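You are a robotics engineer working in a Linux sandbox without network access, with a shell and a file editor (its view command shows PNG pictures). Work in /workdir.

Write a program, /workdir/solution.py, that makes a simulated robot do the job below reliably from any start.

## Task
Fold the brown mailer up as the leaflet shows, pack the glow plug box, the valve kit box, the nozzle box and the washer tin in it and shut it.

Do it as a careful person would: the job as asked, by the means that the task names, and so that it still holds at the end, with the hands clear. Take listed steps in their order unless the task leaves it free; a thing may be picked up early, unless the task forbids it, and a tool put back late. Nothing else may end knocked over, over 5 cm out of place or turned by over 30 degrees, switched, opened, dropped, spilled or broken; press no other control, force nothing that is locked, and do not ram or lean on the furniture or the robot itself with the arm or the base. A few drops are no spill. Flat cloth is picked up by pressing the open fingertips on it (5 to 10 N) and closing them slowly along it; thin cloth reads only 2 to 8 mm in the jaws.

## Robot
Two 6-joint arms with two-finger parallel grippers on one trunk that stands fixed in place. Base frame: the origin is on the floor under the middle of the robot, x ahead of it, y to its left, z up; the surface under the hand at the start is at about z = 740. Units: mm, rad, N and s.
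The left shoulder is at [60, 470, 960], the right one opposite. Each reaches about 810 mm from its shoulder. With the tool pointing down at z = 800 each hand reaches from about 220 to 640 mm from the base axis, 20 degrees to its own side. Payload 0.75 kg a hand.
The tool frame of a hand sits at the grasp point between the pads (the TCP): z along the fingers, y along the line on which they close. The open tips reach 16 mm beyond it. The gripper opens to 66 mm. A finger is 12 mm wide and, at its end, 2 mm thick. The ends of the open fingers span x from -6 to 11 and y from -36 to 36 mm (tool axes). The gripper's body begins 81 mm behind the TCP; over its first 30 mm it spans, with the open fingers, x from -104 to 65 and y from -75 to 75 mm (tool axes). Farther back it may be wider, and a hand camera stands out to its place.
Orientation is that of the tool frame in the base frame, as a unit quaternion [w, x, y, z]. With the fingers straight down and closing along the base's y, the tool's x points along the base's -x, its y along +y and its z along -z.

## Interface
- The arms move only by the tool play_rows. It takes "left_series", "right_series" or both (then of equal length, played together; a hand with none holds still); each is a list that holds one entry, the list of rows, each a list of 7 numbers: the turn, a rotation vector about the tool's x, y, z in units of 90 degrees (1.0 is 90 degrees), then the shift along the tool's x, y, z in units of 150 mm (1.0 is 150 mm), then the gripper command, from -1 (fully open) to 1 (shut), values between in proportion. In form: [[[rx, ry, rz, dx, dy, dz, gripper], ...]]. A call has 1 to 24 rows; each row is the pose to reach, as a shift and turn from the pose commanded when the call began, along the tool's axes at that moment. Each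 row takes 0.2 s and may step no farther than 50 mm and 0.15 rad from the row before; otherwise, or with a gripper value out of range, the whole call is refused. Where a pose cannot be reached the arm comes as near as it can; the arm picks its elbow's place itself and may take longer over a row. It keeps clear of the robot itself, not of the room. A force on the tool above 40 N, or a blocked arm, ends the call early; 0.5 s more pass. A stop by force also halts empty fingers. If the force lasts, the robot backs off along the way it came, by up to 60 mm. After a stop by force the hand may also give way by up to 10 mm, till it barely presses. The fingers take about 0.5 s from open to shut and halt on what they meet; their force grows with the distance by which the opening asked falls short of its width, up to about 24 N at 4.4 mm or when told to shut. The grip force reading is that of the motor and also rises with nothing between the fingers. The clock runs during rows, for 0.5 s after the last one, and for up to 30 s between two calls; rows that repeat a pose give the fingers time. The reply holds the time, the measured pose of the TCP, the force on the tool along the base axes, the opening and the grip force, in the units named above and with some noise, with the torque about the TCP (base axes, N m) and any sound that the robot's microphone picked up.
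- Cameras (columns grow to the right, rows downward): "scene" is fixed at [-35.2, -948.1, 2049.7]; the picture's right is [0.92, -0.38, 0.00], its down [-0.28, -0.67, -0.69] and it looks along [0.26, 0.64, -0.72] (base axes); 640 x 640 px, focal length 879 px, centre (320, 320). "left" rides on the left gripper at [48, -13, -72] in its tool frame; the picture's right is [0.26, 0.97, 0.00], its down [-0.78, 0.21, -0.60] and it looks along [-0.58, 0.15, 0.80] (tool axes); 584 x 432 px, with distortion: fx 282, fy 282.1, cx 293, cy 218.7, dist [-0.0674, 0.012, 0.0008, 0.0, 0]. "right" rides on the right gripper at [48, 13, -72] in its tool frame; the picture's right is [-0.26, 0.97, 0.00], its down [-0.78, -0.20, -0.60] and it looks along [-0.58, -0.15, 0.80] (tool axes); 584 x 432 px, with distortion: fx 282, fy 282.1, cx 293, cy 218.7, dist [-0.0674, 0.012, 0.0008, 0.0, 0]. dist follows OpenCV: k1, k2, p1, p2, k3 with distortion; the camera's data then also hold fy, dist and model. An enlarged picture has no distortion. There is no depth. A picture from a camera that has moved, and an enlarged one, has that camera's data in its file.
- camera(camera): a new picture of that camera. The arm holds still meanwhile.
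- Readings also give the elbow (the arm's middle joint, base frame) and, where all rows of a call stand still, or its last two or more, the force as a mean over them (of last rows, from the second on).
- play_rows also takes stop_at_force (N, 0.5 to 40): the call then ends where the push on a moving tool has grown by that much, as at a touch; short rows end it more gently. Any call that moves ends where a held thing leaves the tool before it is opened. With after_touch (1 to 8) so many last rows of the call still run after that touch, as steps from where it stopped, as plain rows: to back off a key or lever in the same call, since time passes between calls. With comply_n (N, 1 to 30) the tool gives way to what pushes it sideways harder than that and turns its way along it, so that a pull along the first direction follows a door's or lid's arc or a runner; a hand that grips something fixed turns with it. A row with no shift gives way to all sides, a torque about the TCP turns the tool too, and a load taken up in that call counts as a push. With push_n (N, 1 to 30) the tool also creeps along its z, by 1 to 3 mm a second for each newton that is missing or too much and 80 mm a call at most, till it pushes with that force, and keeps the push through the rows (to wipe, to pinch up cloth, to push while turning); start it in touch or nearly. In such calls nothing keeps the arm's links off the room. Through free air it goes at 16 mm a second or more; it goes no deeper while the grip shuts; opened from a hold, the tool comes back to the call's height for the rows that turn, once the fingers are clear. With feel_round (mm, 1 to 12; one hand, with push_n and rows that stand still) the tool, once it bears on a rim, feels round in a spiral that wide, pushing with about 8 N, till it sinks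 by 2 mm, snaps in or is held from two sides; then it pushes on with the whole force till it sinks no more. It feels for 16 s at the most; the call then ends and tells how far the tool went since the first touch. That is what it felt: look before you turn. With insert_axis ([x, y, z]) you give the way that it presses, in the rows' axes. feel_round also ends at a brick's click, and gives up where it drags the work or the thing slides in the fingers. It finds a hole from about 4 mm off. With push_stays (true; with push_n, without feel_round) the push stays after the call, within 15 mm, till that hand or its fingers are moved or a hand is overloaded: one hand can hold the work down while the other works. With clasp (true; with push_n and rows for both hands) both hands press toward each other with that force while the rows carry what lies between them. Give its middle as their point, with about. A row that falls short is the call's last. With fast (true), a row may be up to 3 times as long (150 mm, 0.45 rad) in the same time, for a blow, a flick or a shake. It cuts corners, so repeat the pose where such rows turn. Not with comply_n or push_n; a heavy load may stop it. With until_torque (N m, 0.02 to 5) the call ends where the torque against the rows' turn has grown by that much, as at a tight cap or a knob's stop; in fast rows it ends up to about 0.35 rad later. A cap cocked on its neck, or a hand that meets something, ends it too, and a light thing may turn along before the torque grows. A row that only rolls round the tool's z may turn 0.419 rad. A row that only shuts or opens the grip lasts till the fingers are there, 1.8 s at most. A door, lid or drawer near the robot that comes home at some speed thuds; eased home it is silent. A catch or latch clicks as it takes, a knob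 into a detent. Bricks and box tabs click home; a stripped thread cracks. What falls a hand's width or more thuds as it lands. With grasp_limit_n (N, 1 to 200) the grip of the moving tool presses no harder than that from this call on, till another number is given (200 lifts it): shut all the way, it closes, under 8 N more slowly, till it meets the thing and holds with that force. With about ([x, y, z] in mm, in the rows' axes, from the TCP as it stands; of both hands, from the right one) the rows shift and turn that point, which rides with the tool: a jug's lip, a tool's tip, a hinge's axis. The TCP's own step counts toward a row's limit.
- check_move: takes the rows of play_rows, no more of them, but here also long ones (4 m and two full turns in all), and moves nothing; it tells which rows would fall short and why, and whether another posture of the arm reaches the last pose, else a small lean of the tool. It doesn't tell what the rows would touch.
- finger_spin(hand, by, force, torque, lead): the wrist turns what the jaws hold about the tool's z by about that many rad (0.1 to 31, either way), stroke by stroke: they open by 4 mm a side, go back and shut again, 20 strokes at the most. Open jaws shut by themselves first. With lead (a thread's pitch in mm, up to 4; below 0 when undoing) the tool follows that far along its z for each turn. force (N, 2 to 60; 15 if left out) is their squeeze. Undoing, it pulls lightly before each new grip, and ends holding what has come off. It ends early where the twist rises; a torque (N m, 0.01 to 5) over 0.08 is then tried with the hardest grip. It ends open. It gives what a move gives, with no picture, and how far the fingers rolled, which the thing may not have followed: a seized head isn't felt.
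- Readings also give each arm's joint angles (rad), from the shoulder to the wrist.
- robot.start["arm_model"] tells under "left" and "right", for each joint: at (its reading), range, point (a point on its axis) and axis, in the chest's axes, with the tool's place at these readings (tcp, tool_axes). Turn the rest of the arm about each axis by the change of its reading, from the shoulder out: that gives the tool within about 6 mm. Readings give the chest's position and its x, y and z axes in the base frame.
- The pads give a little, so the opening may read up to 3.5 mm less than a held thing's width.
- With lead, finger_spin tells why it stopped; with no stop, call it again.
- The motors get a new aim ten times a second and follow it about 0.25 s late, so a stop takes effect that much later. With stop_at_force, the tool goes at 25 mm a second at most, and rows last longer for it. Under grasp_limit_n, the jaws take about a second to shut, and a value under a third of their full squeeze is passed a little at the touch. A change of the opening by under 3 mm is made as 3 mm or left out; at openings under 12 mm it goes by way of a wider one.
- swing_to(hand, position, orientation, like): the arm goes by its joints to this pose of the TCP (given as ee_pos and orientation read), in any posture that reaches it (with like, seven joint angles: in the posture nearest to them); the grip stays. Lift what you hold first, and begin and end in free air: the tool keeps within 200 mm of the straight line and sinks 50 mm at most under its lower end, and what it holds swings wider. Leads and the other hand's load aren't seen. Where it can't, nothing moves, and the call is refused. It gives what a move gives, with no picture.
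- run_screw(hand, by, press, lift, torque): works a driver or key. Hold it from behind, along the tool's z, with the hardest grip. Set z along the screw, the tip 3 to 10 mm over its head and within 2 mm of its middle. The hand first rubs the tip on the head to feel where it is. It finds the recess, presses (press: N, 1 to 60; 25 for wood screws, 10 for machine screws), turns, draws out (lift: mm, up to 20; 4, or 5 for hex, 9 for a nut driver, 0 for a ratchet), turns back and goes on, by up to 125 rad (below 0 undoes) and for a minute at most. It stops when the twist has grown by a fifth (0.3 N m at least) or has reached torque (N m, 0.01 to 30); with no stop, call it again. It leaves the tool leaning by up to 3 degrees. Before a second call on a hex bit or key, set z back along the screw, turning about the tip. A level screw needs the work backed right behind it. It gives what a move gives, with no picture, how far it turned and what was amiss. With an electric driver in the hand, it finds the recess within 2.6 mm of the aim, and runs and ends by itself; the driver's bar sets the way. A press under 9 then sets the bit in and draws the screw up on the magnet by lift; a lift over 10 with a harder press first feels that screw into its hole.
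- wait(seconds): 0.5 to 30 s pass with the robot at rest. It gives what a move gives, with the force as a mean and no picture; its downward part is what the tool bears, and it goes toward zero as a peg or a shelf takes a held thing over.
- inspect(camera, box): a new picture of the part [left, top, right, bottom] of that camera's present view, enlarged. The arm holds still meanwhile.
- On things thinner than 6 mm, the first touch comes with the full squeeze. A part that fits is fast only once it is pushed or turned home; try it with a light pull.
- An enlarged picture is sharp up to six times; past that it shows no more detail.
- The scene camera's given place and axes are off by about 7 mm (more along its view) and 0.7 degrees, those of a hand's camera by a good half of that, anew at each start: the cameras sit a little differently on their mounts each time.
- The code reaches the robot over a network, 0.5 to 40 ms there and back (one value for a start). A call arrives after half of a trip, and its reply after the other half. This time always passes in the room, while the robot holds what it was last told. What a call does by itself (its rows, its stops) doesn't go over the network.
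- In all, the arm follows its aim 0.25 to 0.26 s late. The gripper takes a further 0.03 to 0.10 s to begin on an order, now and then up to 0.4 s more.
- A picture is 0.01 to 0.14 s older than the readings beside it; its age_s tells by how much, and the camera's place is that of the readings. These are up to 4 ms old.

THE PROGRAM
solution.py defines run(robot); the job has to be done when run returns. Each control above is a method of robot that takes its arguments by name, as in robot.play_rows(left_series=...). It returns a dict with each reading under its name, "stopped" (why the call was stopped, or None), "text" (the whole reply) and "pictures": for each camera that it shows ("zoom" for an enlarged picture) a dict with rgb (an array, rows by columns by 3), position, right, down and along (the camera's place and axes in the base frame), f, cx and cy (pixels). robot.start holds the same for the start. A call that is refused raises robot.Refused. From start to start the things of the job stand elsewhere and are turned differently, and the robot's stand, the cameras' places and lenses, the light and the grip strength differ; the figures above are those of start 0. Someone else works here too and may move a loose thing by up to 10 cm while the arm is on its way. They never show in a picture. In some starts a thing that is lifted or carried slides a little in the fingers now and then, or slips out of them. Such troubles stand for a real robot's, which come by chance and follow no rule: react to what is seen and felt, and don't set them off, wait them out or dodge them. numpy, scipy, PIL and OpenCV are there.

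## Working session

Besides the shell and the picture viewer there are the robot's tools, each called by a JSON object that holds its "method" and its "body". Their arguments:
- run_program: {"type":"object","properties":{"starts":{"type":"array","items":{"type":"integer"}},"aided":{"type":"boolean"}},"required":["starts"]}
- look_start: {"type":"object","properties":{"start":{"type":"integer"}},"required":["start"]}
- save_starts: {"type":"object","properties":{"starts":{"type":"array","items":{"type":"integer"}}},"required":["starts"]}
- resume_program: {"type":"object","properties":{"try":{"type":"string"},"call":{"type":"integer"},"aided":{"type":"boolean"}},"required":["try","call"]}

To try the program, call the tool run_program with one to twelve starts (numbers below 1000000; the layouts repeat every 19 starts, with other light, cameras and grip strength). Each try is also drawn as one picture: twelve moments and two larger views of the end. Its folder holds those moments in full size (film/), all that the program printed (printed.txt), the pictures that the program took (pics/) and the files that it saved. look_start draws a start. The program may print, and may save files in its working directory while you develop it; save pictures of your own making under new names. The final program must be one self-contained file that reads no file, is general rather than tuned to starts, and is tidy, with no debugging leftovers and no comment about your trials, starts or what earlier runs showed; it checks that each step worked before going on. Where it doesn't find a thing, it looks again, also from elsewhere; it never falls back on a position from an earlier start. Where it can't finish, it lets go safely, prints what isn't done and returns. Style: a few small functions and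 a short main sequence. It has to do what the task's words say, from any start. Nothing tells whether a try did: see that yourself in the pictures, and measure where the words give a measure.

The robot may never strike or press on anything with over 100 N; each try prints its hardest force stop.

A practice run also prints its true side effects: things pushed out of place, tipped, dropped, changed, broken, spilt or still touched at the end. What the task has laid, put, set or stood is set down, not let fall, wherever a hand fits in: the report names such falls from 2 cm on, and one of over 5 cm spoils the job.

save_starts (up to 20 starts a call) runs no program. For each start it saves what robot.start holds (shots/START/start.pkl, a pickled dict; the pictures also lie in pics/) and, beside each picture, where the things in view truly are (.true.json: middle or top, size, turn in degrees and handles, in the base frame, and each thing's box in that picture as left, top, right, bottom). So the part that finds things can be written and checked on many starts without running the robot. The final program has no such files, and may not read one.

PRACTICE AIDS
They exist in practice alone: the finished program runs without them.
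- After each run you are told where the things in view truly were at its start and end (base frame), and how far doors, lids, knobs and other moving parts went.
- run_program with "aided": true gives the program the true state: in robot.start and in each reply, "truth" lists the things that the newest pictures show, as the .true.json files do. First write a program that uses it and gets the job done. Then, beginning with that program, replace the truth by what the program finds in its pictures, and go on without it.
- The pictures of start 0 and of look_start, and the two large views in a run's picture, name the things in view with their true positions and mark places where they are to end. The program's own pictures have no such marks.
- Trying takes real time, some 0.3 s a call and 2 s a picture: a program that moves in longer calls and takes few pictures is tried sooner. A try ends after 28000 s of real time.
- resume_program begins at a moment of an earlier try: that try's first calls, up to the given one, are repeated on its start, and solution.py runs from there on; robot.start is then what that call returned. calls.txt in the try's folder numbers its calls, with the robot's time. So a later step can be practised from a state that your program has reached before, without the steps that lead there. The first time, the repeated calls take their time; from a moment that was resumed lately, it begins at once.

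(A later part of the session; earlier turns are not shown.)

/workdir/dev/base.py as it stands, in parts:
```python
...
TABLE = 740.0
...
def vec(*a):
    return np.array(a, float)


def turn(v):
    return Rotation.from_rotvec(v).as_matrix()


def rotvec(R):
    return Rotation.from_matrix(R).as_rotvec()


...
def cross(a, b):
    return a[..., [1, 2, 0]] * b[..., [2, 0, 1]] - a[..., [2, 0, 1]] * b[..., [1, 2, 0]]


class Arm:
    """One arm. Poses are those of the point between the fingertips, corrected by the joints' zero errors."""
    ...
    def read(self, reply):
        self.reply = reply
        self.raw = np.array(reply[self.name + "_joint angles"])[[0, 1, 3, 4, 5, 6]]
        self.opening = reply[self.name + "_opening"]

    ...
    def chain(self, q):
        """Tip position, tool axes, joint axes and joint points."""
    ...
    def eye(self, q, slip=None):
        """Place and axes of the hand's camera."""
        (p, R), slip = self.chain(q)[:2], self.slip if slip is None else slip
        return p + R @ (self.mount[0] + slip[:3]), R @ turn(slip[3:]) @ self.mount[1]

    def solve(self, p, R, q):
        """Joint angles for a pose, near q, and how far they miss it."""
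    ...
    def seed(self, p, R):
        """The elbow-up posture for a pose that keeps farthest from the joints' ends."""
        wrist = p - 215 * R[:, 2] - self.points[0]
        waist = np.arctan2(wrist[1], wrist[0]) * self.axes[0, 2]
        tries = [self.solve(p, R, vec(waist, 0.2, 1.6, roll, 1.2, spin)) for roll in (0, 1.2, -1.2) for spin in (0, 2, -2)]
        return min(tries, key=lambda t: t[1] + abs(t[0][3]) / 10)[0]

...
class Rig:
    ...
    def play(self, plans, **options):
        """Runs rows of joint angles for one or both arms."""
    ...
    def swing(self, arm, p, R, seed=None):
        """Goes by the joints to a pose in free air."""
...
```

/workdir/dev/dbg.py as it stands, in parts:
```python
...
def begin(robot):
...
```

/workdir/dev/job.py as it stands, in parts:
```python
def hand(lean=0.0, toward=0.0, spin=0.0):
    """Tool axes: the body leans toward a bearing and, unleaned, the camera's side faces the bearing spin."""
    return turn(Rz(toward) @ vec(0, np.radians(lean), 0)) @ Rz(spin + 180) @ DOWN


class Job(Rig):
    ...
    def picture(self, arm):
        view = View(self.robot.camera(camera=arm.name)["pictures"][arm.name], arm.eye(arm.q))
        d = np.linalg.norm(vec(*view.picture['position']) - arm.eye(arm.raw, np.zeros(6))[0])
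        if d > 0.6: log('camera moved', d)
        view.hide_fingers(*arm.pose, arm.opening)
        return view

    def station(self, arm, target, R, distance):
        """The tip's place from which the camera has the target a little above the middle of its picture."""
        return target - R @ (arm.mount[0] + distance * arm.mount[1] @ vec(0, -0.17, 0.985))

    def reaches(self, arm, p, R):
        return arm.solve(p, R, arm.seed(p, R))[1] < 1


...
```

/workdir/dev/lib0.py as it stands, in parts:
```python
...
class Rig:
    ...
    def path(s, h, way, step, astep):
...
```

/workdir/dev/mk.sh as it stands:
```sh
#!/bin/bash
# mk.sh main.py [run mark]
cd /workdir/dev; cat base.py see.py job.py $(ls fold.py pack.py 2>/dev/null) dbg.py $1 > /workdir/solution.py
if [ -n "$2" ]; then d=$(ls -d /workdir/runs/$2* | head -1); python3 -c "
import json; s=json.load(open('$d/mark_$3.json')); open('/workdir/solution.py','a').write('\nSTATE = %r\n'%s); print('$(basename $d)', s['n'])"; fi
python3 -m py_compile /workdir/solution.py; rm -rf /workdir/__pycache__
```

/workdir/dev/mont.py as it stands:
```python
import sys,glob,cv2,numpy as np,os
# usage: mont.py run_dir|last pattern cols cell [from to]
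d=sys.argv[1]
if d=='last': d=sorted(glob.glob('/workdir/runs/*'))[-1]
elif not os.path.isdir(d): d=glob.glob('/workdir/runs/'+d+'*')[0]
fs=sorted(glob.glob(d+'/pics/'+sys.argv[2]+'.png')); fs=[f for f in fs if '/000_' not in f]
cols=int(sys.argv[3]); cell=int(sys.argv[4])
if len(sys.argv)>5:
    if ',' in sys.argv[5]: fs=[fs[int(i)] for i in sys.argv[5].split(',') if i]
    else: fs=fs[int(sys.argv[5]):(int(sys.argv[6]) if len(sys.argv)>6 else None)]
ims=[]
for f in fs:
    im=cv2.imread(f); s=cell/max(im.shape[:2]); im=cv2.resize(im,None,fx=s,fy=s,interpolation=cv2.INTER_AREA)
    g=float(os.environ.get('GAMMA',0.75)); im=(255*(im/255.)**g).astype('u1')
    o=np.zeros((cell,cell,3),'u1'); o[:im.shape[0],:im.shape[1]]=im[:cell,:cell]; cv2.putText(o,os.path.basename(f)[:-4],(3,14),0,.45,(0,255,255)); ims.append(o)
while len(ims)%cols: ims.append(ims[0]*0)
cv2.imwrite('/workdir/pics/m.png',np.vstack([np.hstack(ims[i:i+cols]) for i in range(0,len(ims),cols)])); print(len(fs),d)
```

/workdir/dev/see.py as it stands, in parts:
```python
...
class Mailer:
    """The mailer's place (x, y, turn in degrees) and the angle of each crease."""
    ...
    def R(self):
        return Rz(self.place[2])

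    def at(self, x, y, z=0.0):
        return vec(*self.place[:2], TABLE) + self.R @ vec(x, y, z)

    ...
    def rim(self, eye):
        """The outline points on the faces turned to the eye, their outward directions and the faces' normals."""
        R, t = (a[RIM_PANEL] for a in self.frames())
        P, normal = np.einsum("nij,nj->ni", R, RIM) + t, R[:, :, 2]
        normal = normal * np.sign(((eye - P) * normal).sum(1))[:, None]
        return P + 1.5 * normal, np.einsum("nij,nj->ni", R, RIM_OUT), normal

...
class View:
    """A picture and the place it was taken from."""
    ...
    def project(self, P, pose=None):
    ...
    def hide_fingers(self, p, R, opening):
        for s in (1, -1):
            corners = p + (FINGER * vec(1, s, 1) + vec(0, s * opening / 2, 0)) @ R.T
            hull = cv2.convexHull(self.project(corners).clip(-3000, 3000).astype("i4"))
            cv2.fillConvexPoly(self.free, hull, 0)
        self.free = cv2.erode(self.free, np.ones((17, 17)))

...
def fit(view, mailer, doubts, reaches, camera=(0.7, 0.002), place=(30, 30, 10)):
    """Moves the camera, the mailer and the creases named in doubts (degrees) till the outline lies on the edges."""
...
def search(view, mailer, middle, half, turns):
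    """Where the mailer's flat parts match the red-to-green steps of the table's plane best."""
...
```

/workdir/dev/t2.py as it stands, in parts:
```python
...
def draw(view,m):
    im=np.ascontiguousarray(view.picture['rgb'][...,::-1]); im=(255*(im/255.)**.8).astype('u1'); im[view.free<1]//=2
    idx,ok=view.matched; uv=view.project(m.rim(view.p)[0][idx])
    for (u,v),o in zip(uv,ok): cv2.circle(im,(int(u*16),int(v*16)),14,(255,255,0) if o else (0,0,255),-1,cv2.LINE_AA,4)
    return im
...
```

```bash
cd /workdir; for d in runs/018*; do echo $d; grep -v '#' $d/log.txt | cut -c1-200; tail -1 $d/calls.txt; done; python3 dev/mont.py last '*left' 4 380
```

```text
runs/018_start0
[361.1 235.1   3.4]
camera moved 0.8287042439811888
camera moved 0.9541329106131387
cal 0 0 180 165 190 [351.9 226.7   6.4] 0.1 [-0.5 -1.9  9.1 34.  43.4 -4.8] [-0.   0.  -0.4] [-0.1  0.7  0.1]
camera moved 1.2243043851166975
cal 35 90 270 168 203 [355.8 226.1   3.4] 1.2 [ -3.6   6.6  -0.7  16.5  55.1 -57. ] [ 0.6 -1.5  0. ] [10.6 -0.4  1. ]
camera moved 0.801898474392217
cal 0 0 90 168 185 [355.1 223.    3.1] 3.1 [  1.3   2.5   2.6  16.8  49.8 -55.2] [ 2.1 -2.8  2.5] [ 6.  -2.2  1.1]
camera moved 0.8973566940957438
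cal 0 0 270 166 191 [357.  220.9   3.4] 3.8 [  5.6   6.5  -7.6  12.1  54.3 -43.4] [ 1.8 -2.8  3.7] [10.4 -2.7  1. ]
camera moved 0.8185970861684732
cal 35 270 90 163 194 [357.4 221.6   3.4] 4.4 [  1.8   3.3  -5.9  14.5  54.9 -47.7] [ 2.6 -2.8  4.8] [10.  -6.1  1. ]
camera moved 0.7364552228664045
cal 25 0 90 172 187 [359.5 221.1   3.6] 4.2 [  2.1  11.  -15.4  10.6  57.4 -42.2] [ 2.3 -2.7  4. ] [11.7 -3.1  0.9]
camera moved 1.1197210124203838
cal 20 90 180 181 198 [359.8 221.1   4. ] 4.3 [  0.9  12.1 -17.5  10.9  59.3 -36.8] [ 1.7 -2.7  3.9] [13.7 -1.6  0.9]
== mark cal 19 None
19 26.9 s camera
8 /workdir/runs/018_start0
```

View /workdir/pics/m.png

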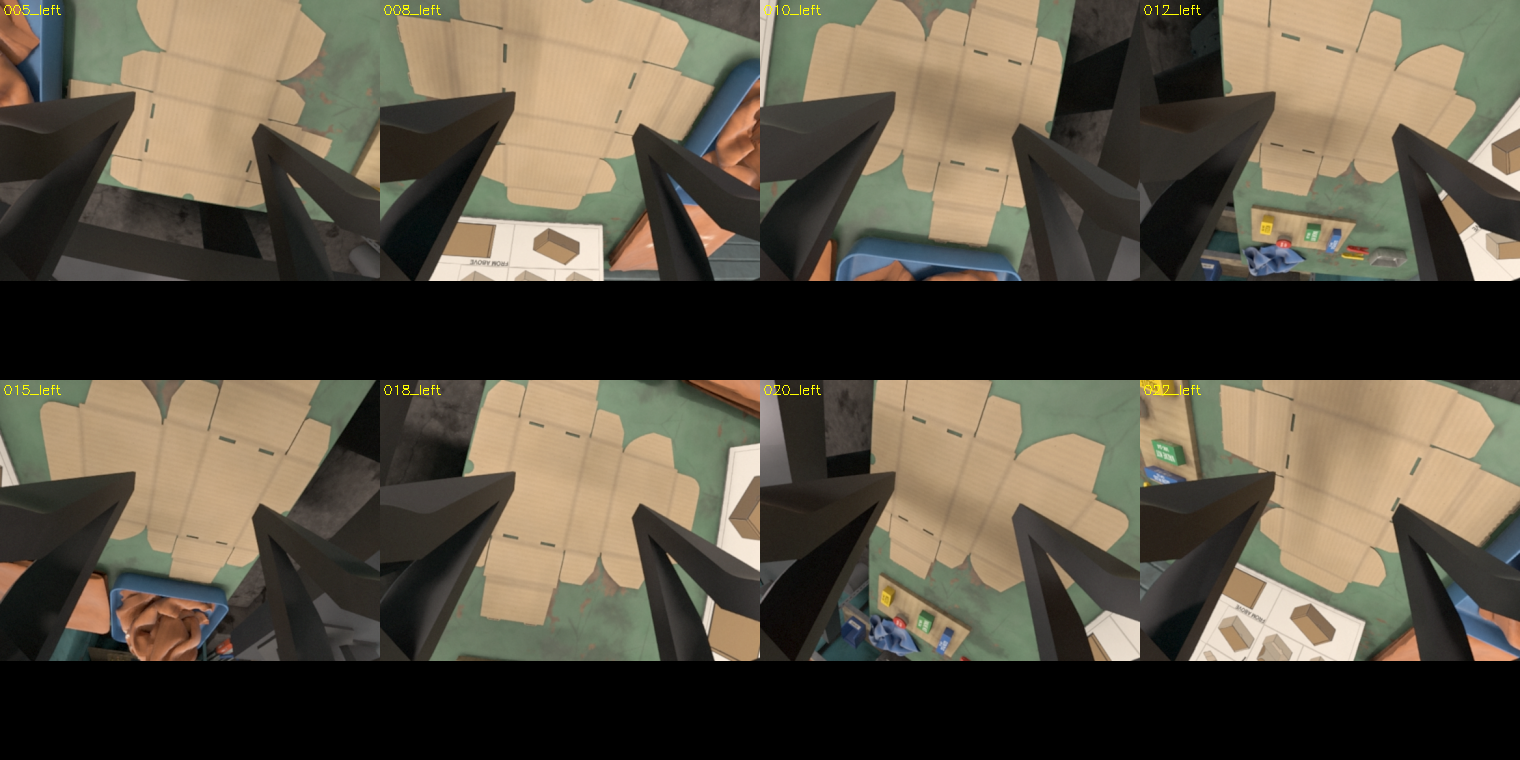

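```bash
cd /workdir/dev; cat ../runs/018_start0/pics/005_left.json; echo; cat > t3.py <<'E'
import sys,glob
exec(open('t2.py').read().split("if __name__")[0]); np.set_printoptions(precision=2)
def load(f):
    c=json.load(open(f[:-4]+'.json')); c['rgb']=cv2.imread(f)[...,::-1]; return c
def sights(run,n):
    s=pickle.load(open(f'../shots/{n}/start.pkl','rb')); L=Arm('left',s); out=[]; ims=[]
    T=[t for t in json.load(open(f'../shots/{n}/pics/000_scene.true.json'))['things'] if t['name']=='brown mailer'][0]; place=vec(*T['centre'][:2],T['yaw']+90)
    for f in sorted(glob.glob(run+'/pics/*_left.png'))[1:]:
        v=View(load(f)); R=v.R@L.mount[1].T; p=v.p-R@L.mount[0]; raw=L.solve(p,R,L.seed(p,R))[0]; v.hide_fingers(p,R,66)
        seen=Mailer(place); seen.place=vec(*search(v,seen,place,140,place[2]+np.arange(-12,13,1.5))[1])
        q=fit(v,seen,{},(40,30,24,16,10,6,4,3,2,2),camera=(15,.06),place=(.01,.01,.01))
        print(f[-12:],raw,round(q,2)); ims.append(draw(v,seen)); out.append((raw,v.R.T@(seen.at(50,0)-v.p),v.R.T@seen.R))
    return L,out,place,ims
if __name__=='__main__':
    L,S,place,ims=sights(sys.argv[1],int(sys.argv[2])); pickle.dump((S,place),open('S%s.pkl'%sys.argv[2],'wb'))
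    while len(ims)%3: ims.append(ims[0]*0)
    cv2.imwrite('../pics/m.png',np.vstack([np.hstack(ims[i:i+3]) for i in range(0,len(ims),3)]))
    s=pickle.load(open(f'../shots/{sys.argv[2]}/start.pkl','rb')); print(s['arm_model']['left'])
E
python3 t3.py ../runs/018_start0 0
```

```text
{"position": [439.4, 273.9, 1027.3], "right": [0.2995, -0.9497, 0.0909], "down": [-0.9197, -0.262, 0.2926], "along": [-0.2541, -0.1713, -0.9519], "f": 282.0, "cx": 293.0, "cy": 218.7, "fy": 282.1, "dist": [-0.0674, 0.012, 0.0008, 0.0, 0], "model": "radial", "age_s": 0.099}
005_left.png [ 0.63  0.1   1.9  -0.29  0.89 -2.3 ] 0.76
008_left.png [0.76 0.14 1.84 0.   1.15 0.81] 0.97
010_left.png [0.23 0.12 1.96 0.68 0.92 1.52] 0.84
012_left.png [ 0.48  0.08  1.92 -0.01  1.08 -0.99] 0.91
015_left.png [ 0.71  0.51  1.27 -0.02  1.3   2.39] 0.86
018_left.png [ 0.88  0.65  1.12 -0.38  1.82 -0.61] 0.78
020_left.png [ 0.31  0.6   1.22  0.14  1.68 -1.16] 0.9
022_left.png [ 0.48 -0.08  2.19  0.38  0.83  0.35] 0.93
{'at': [0.90042, 0.26791, 0.00017, 1.30952, 0.00122, 1.58773, 0.8964], 'range': [[-3.05433, 3.05433], [-1.81514, 1.22173], [0.0, 0.0], [0.03491, 3.10669], [-3.05433, 3.05433], [-1.8326, 2.19911], [-3.05433, 3.05433]], 'point': [[60.0, 470.0, -48.1], [60.0, 470.0, 0.0], [60.0, 470.0, 0.0], [145.0, 362.8, 273.5], [269.3, 206.1, 272.2], [331.4, 127.7, 271.6], [329.8, 129.6, 166.9]], 'axis': [[0.0, 0.0, -1.0], [0.7836, 0.6213, 0.0], [0.0, 0.0, 0.0], [0.7836, 0.6213, 0.0], [-0.6213, 0.7836, 0.0065], [0.7836, 0.6213, -0.0012], [0.0154, -0.0176, 0.9997]], 'slides': [False, False, False, False, False, False, False], 'tcp': [328.4, 131.2, 71.9], 'tool_axes': [[-0.9999, 0.0031, 0.0147], [0.0033, 0.9998, 0.0175], [-0.0146, 0.0176, -0.9997]]}
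```

View /workdir/pics/m.png

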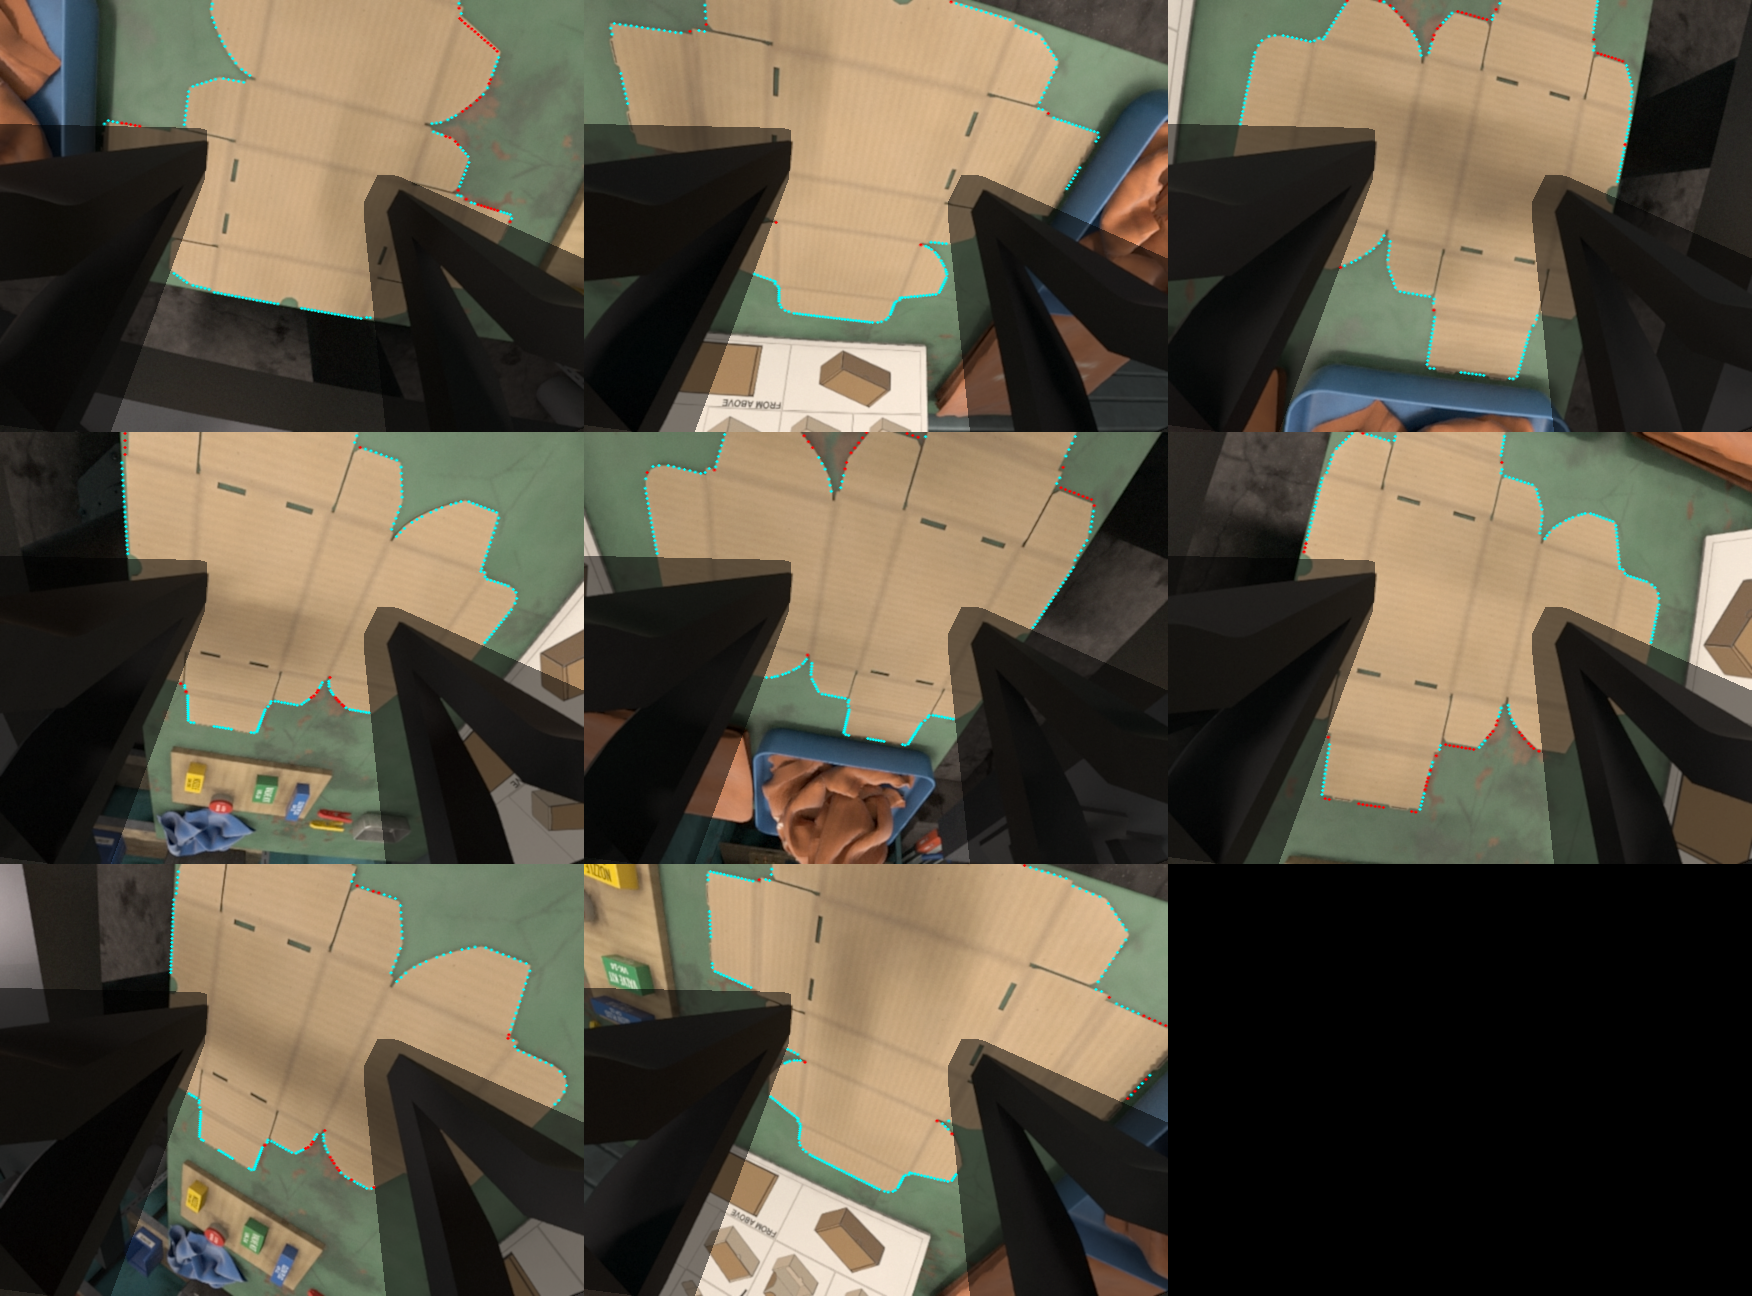

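```bash
cd /workdir/dev; cat > m2.py <<'E'
def run(robot):
    import pickle
    job = begin(robot); arm = job.left; rng = np.random.default_rng(1); S = []
    while len(S) < 44:
        lean, toward, spin = rng.uniform(0, 55), rng.uniform(0, 360), rng.uniform(0, 360)
        R = job.mailer.R @ hand(lean, toward, spin)
        if (R @ arm.mount[1])[2, 2] > -0.62: continue
        p = job.station(arm, job.mailer.at(rng.uniform(10, 80), rng.uniform(-50, 50)), R, rng.uniform(230, 330))
        if p[2] < TABLE + 110 or (p - 200 * R[:, 2])[0] < 270 or not job.reaches(arm, p, R): continue
        try: job.swing(arm, p, R)
        except robot.Refused: continue
        for rep in range(2 if len(S) % 5 == 0 else 1):
            if rep:
                q = arm.aim; s = -arm.lean
                job.play({arm: [(q - s * .04, 66, np.zeros(3))] * 2 + [(q - s * .02, 66, np.zeros(3)), (q, 66, np.zeros(3))]})
            view, seen = job.picture(arm), Mailer(job.mailer.place)
            seen.place = vec(*search(view, seen, seen.place, 60, seen.place[2] + np.arange(-6, 7, 1.5))[1])
            k = fit(view, seen, {}, (24, 16, 10, 6, 4, 3, 2, 2), camera=(15, 0.06), place=(0.01, 0.01, 0.01))
            S.append(dict(raw=arm.raw, p=view.R.T @ (seen.at(50, 0) - view.p), R=view.R.T @ seen.R, k=k, n=view.matched[1].sum(), lean=arm.lean, rep=rep, cam=View(view.picture).p, camR=View(view.picture).R))
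    pickle.dump(S, open('S.pkl', 'wb'))
E
./mk.sh m2.py 018 cal; python3 fake.py 0
```

```text
018_start0 19
ok 0 44 calls 44 pics 82 s
```

{"method": "resume_program", "body": {"try": "018_start0", "call": 19}}

```text
start 0: the program ran to its end; ended at 126 s after 88 calls; force stops 0; side effects: none; picture: runs/019_start0/film.png
truly, at the start (base frame, mm): brown mailer middle [368.0, 226.0, 741.0], turned -86.0 degrees; glow plug box middle [544.0, -130.0, 762.0], turned -83.0 degrees; brown mailer inside top [372.0, 227.0, 743.0], turned -86.0 degrees; valve kit box middle [478.0, -105.0, 761.0], turned -83.0 degrees; nozzle box middle [362.0, -106.0, 762.0], turned -89.0 degrees; washer tin middle [418.0, -182.0, 761.0], turned -86.0 degrees; spares board middle [452.0, -137.0, 746.0], turned -86.0 degrees; blue cloth middle [396.0, -345.0, 758.0], its own corners [[513.0, -305.0, 751.0], [476.0, -386.0, 741.0], [299.0, -335.0, 741.0], [396.0, -254.0, 748.0]], 26% lying open; brown mailer right front ear middle [294.0, 108.0, 741.0], turned to -0.0 degrees (shut 90.0, open 0.0); brown mailer right outer wall middle [376.0, 104.0, 741.0], turned to -0.0 degrees (shut 90.0, open 0.0); brown mailer right wall top middle [378.0, 72.0, 741.0], turned to 0.0 degrees (shut 90.0, open 0.0); brown mailer front wall middle [285.0, 221.0, 741.0], turned to 0.0 degrees (shut 90.0, open 0.0); brown mailer right inner wall middle [380.0, 40.0, 741.0], turned to 0.0 degrees (shut 90.0, open 0.0); brown mailer right back ear middle [456.0, 118.0, 741.0], turned to 0.0 degrees (shut 90.0, open 0.0); brown mailer back wall middle [451.0, 232.0, 741.0], turned to -0.0 degrees (shut 90.0, open 0.0); brown mailer left front ear middle [279.0, 335.0, 741.0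], turned to -0.0 degrees (shut 90.0, open 0.0)
truly, at the end (base frame, mm): brown mailer middle [368.0, 226.0, 741.0], turned -86.0 degrees; glow plug box middle [544.0, -130.0, 762.0], turned -83.0 degrees; brown mailer inside top [372.0, 227.0, 743.0], turned -86.0 degrees; valve kit box middle [478.0, -105.0, 761.0], turned -83.0 degrees; nozzle box middle [362.0, -106.0, 762.0], turned -89.0 degrees; washer tin middle [418.0, -182.0, 761.0], turned -86.0 degrees; brown mailer front wall middle [285.0, 221.0, 741.0], turned to 0.0 degrees (shut 90.0, open 0.0); brown mailer right outer wall middle [376.0, 104.0, 741.0], turned to -0.0 degrees (shut 90.0, open 0.0); brown mailer right front ear middle [294.0, 108.0, 741.0], turned to -0.0 degrees (shut 90.0, open 0.0); brown mailer back wall middle [451.0, 232.0, 741.0], turned to -0.0 degrees (shut 90.0, open 0.0); brown mailer right wall top middle [378.0, 72.0, 741.0], turned to 0.0 degrees (shut 90.0, open 0.0); brown mailer right back ear middle [456.0, 118.0, 741.0], turned to 0.0 degrees (shut 90.0, open 0.0); brown mailer right inner wall middle [380.0, 40.0, 741.0], turned to 0.0 degrees (shut 90.0, open 0.0); brown mailer left front ear middle [279.0, 335.0, 741.0], turned to -0.0 degrees (shut 90.0, open 0.0); brown mailer left outer wall middle [360.0, 349.0, 741.0], turned to -0.0 degrees (shut 90.0, open 0.0); brown mailer left back ear middle [442.0, 345.0, 741.0], turned to 0.0 degrees (shut 90.0, open 0.0)
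truly, parts that move: brown mailer right front ear turns from 90 (shut) to 0 (open) degrees: -0 at the start, -0 to -0 on the way, -0 at the end; brown mailer right outer wall turns from 90 (shut) to 0 (open) degrees: -0 at the start, -0 to -0 on the way, -0 at the end; brown mailer right wall top turns from 90 (shut) to 0 (open) degrees: 0 at the start, 0 to 0 on the way, 0 at the end; brown mailer front wall turns from 90 (shut) to 0 (open) degrees: 0 at the start, 0 to 0 on the way, 0 at the end; brown mailer right inner wall turns from 90 (shut) to 0 (open) degrees: 0 at the start, 0 to 0 on the way, 0 at the end; brown mailer right back ear turns from 90 (shut) to 0 (open) degrees: 0 at the start, 0 to 0 on the way, 0 at the end; brown mailer back wall turns from 90 (shut) to 0 (open) degrees: -0 at the start, -0 to -0 on the way, -0 at the end; brown mailer left front ear turns from 90 (shut) to 0 (open) degrees: -0 at the start, -0 to -0 on the way, -0 at the end
```

```bash
cd /workdir/dev; cat > t4.py <<'E'
exec(open('t2.py').read().split("if __name__")[0]); np.set_printoptions(precision=2)
S=pickle.load(open('../runs/019_start0/S.pkl','rb')); L=Arm('left',pickle.load(open('../shots/0/start.pkl','rb')))
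print([ (round(s['k'],2),int(s['n'])) for s in S][:12]); S=[s for s in S if s['k']>.75 and s['n']>110]; print(len(S))
d=np.array([s['cam']-L.eye(s['raw'])[0] for s in S]); print('fk-read',d.mean(0),d.std(0), np.degrees([rotvec(s['camR']@L.eye(s['raw'])[1].T) for s in S]).std(0))
for s in S:
    p,R,A,P=L.chain(s['raw']); w=lambda at,kg:-9.81e-3*kg*cross(A,at-P)[:,2]
    s['tau']=w((P[1]+P[2])/2,.8)*vec(0,1,0,0,0,0)+w((P[2]+P[4])/2,.75)*vec(0,1,1,0,0,0)+w(p-R@vec(13,0,130),.9)
names=dict(zero=[50]*6,slip=[3]*3+[6]*3,place=[50,50,10,1e-3,1e-3,1e-3],flex=[10]*6,lash=[20]*6,dir=[10]*6,gain=[20]*6,sin=[20]*6,cos=[20]*6,base=[3,3,3,5,5,5])
def tryfit(use,verbose=True):
    sp=np.concatenate([names[k] for k in use]); 
    def un(x):
        o={k:np.zeros(6) for k in names}; o.update({k:(x*sp)[6*i:6*i+6] for i,k in enumerate(use)}); return o
    def res(x,raw=False):
        o=un(x); m=Mailer(vec(368,226,4)+o['place'][:3]); out=[]
        for s in S:
            q=s['raw']+(o['zero']+o['flex']*s['tau']+o['lash']*np.tanh(s['tau']/.03)+o['dir']*s['lean']+o['gain']*(s['raw']-L.q0)+o['sin']*np.sin(s['raw'])+o['cos']*np.cos(s['raw']))/1000
            p1,R1=L.eye(q,o['slip']*vec(1,1,1,1e-3,1e-3,1e-3)); E=turn(o['base'][3:]/1000); p1=E@(p1-L.points[1])+L.points[1]+o['base'][:3]; R1=E@R1
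            out.append(np.r_[(p1+R1@s['p']-m.at(50,0)),np.degrees(rotvec(R1@s['R']@m.R.T))])
        out=np.array(out); return out if raw else np.r_[(out/vec(.8,.8,.8,.2,.2,.2)).ravel(),x]
    x=least_squares(res,np.zeros(len(sp)),loss='soft_l1',f_scale=2).x; r=res(x,True); print(use[3:],'rms',np.sqrt((r**2).mean(0)))
    if verbose:
        for k in use: print('    ',k,un(x)[k])
    return r
B=['zero','slip','place']
if __name__=='__main__':
  r=tryfit(B)
  for i,s in enumerate(S):
    if s['rep']: print('rep',r[i]-r[i-1])
  for e in (['flex'],['lash'],['dir'],['gain'],['sin','cos'],['base']): tryfit(B+e,False)
  tryfit(B+['flex','lash','dir','gain','base'])
E
python3 t4.py
```

```text
[(np.float64(0.91), 146), (np.float64(0.89), 143), (np.float64(0.85), 160), (np.float64(0.91), 148), (np.float64(0.83), 131), (np.float64(0.74), 170), (np.float64(0.74), 177), (np.float64(0.84), 185), (np.float64(0.89), 148), (np.float64(0.89), 149), (np.float64(0.89), 176), (np.float64(0.89), 176)]
40
fk-read [-0.16  0.16  0.52] [0.47 0.39 0.3 ] [0.09 0.08 0.05]
[] rms [1.   0.95 1.01 0.42 0.38 0.28]
     zero [  9.89   6.87  -8.66  13.81  55.56 -38.92]
     slip [-0.11 -2.61  2.82 12.96  4.29  0.97]
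     place [-12.25  -5.89  -0.8    0.     0.     0.  ]
rep [-1.99 -1.52  0.26 -0.35  0.24 -0.03]
rep [-0.96  0.74 -2.17  0.07  0.24 -0.04]
rep [-1.75 -0.23  0.05  0.07  0.3   0.2 ]
rep [ 1.93 -0.16  0.66  0.16  0.99 -0.37]
rep [-0.08 -0.49 -1.64 -0.18 -0.01  0.25]
rep [ 0.86  0.43  0.22  0.01 -0.17 -0.17]
rep [ 0.05  0.2  -1.11  0.19 -0.06 -0.39]
['flex'] rms [0.99 0.93 1.07 0.43 0.33 0.26]
['lash'] rms [1.05 0.91 1.04 0.42 0.34 0.27]
['dir'] rms [0.78 0.93 0.9  0.42 0.35 0.25]
['gain'] rms [0.95 1.   0.98 0.43 0.32 0.24]
['sin', 'cos'] rms [0.93 0.95 0.92 0.43 0.32 0.25]
['base'] rms [0.95 0.94 1.04 0.42 0.37 0.26]
['flex', 'lash', 'dir', 'gain', 'base'] rms [0.75 0.88 0.85 0.43 0.29 0.23]
     zero [ 10.83  -2.27  -7.36  15.23  54.96 -38.6 ]
     slip [ 0.07 -2.48  3.72 13.43  4.62  0.93]
     place [-10.97  -7.7   -0.83   0.     0.    -0.  ]
     flex [ 0.    3.05 -2.22 -1.93 -2.54  1.42]
     lash [ 0.   -0.36 -1.17 -1.1   1.45  0.64]
     dir [ 0.35 -1.   -0.95 -1.91 -0.39 -1.7 ]
     gain [ -4.77 -25.52  -3.78  -6.44  -3.84  -0.46]
     base [ 0.04  0.03  1.54  0.98 -2.48 -0.11]
```

```bash
cd /workdir/dev; cat > t5.py <<'E'
exec(open('t3.py').read().split("if __name__")[0])
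fs=sorted(glob.glob('../runs/019_start0/pics/*_left.png'))[1:]
A=np.array([cv2.imread(f) for f in fs]); m=np.percentile(A,75,axis=0).astype('u1'); m=(255*(m/255.)**.6).astype('u1')
L=Arm('left',pickle.load(open('../shots/0/start.pkl','rb'))); print(L.mount)
a=cv2.resize(m[110:270,90:250],None,fx=4,fy=4,interpolation=cv2.INTER_CUBIC); b=cv2.resize(m[160:320,340:500],None,fx=4,fy=4,interpolation=cv2.INTER_CUBIC)
cv2.imwrite('../pics/m.png',np.hstack([a,b]))
E
python3 t5.py
```

```text
Traceback (most recent call last):
  File "/workdir/dev/t5.py", line 1, in <module>
    exec(open('t3.py').read().split("if __name__")[0])
    ~~~~^^^^^^^^^^^^^^^^^^^^^^^^^^^^^^^^^^^^^^^^^^^^^^
  File "<string>", line 2
    exec(open('t2.py').read().split("
                                    ^
SyntaxError: unterminated string literal (detected at line 2)
```

View /workdir/pics/m.png

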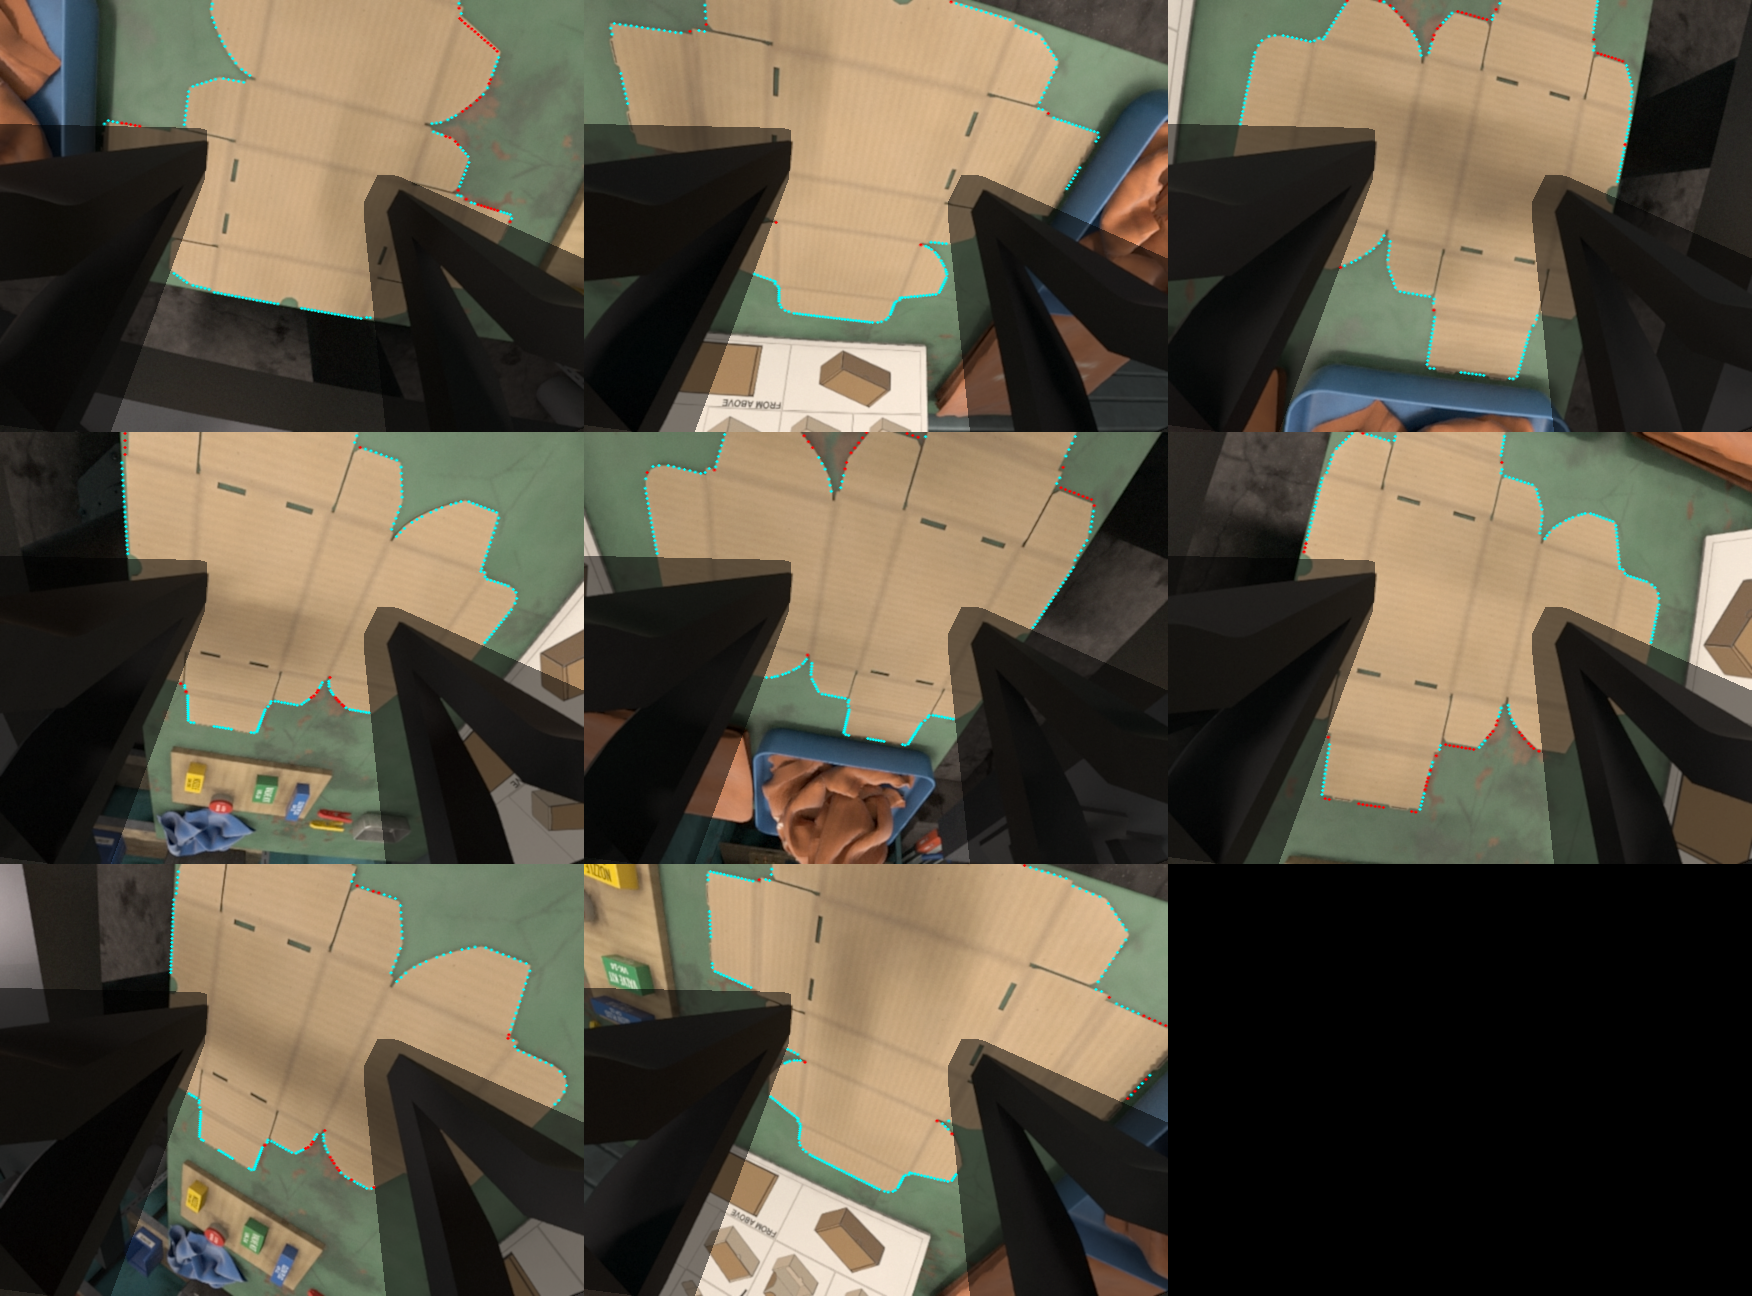

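```bash
cd /workdir/dev; cat > off.py <<'E'
import pickle,json,time,sys,glob,os
for _f in ('base.py','see.py','job.py','fold.py','pack.py'):
    if os.path.exists('/workdir/dev/'+_f): exec(compile(open('/workdir/dev/'+_f).read(),_f,'exec'))
np.set_printoptions(precision=2,suppress=True,linewidth=200); log=print
if os.path.exists('/workdir/pics/m.png'): os.remove('/workdir/pics/m.png')
def load(f):
    c=json.load(open(f[:-4]+'.json')); c['rgb']=cv2.imread(f)[...,::-1]; return c
def start(n): return pickle.load(open(f'/workdir/shots/{n}/start.pkl','rb'))
def things(n,c='scene'): return {t['name']:t for t in json.load(open(f'/workdir/shots/{n}/pics/000_{c}.true.json'))['things']}
def draw(view,m):
    im=np.ascontiguousarray(view.picture['rgb'][...,::-1]); im=(255*(im/255.)**.8).astype('u1'); im[view.free<1]//=2
    idx,ok=view.matched; uv=view.project(m.rim(view.p)[0][idx])
    for (u,v),o in zip(uv,ok): cv2.circle(im,(int(u*16),int(v*16)),14,(255,255,0) if o else (0,0,255),-1,cv2.LINE_AA,4)
    return im
def sheet(ims,cols,scale=1):
    ims=[cv2.resize(i,None,fx=scale,fy=scale,interpolation=cv2.INTER_AREA) for i in ims]
    while len(ims)%cols: ims.append(ims[0]*0)
    cv2.imwrite('/workdir/pics/m.png',np.vstack([np.hstack(ims[i:i+cols]) for i in range(0,len(ims),cols)]))
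E
sed -i '1s/.*/from off import */' t5.py; python3 t5.py
```

```text
(array([ 45.68, -12.34, -87.68]), array([[ 0.26, -0.78, -0.58],
       [ 0.97,  0.2 ,  0.15],
       [-0.  , -0.6 ,  0.8 ]]))
```

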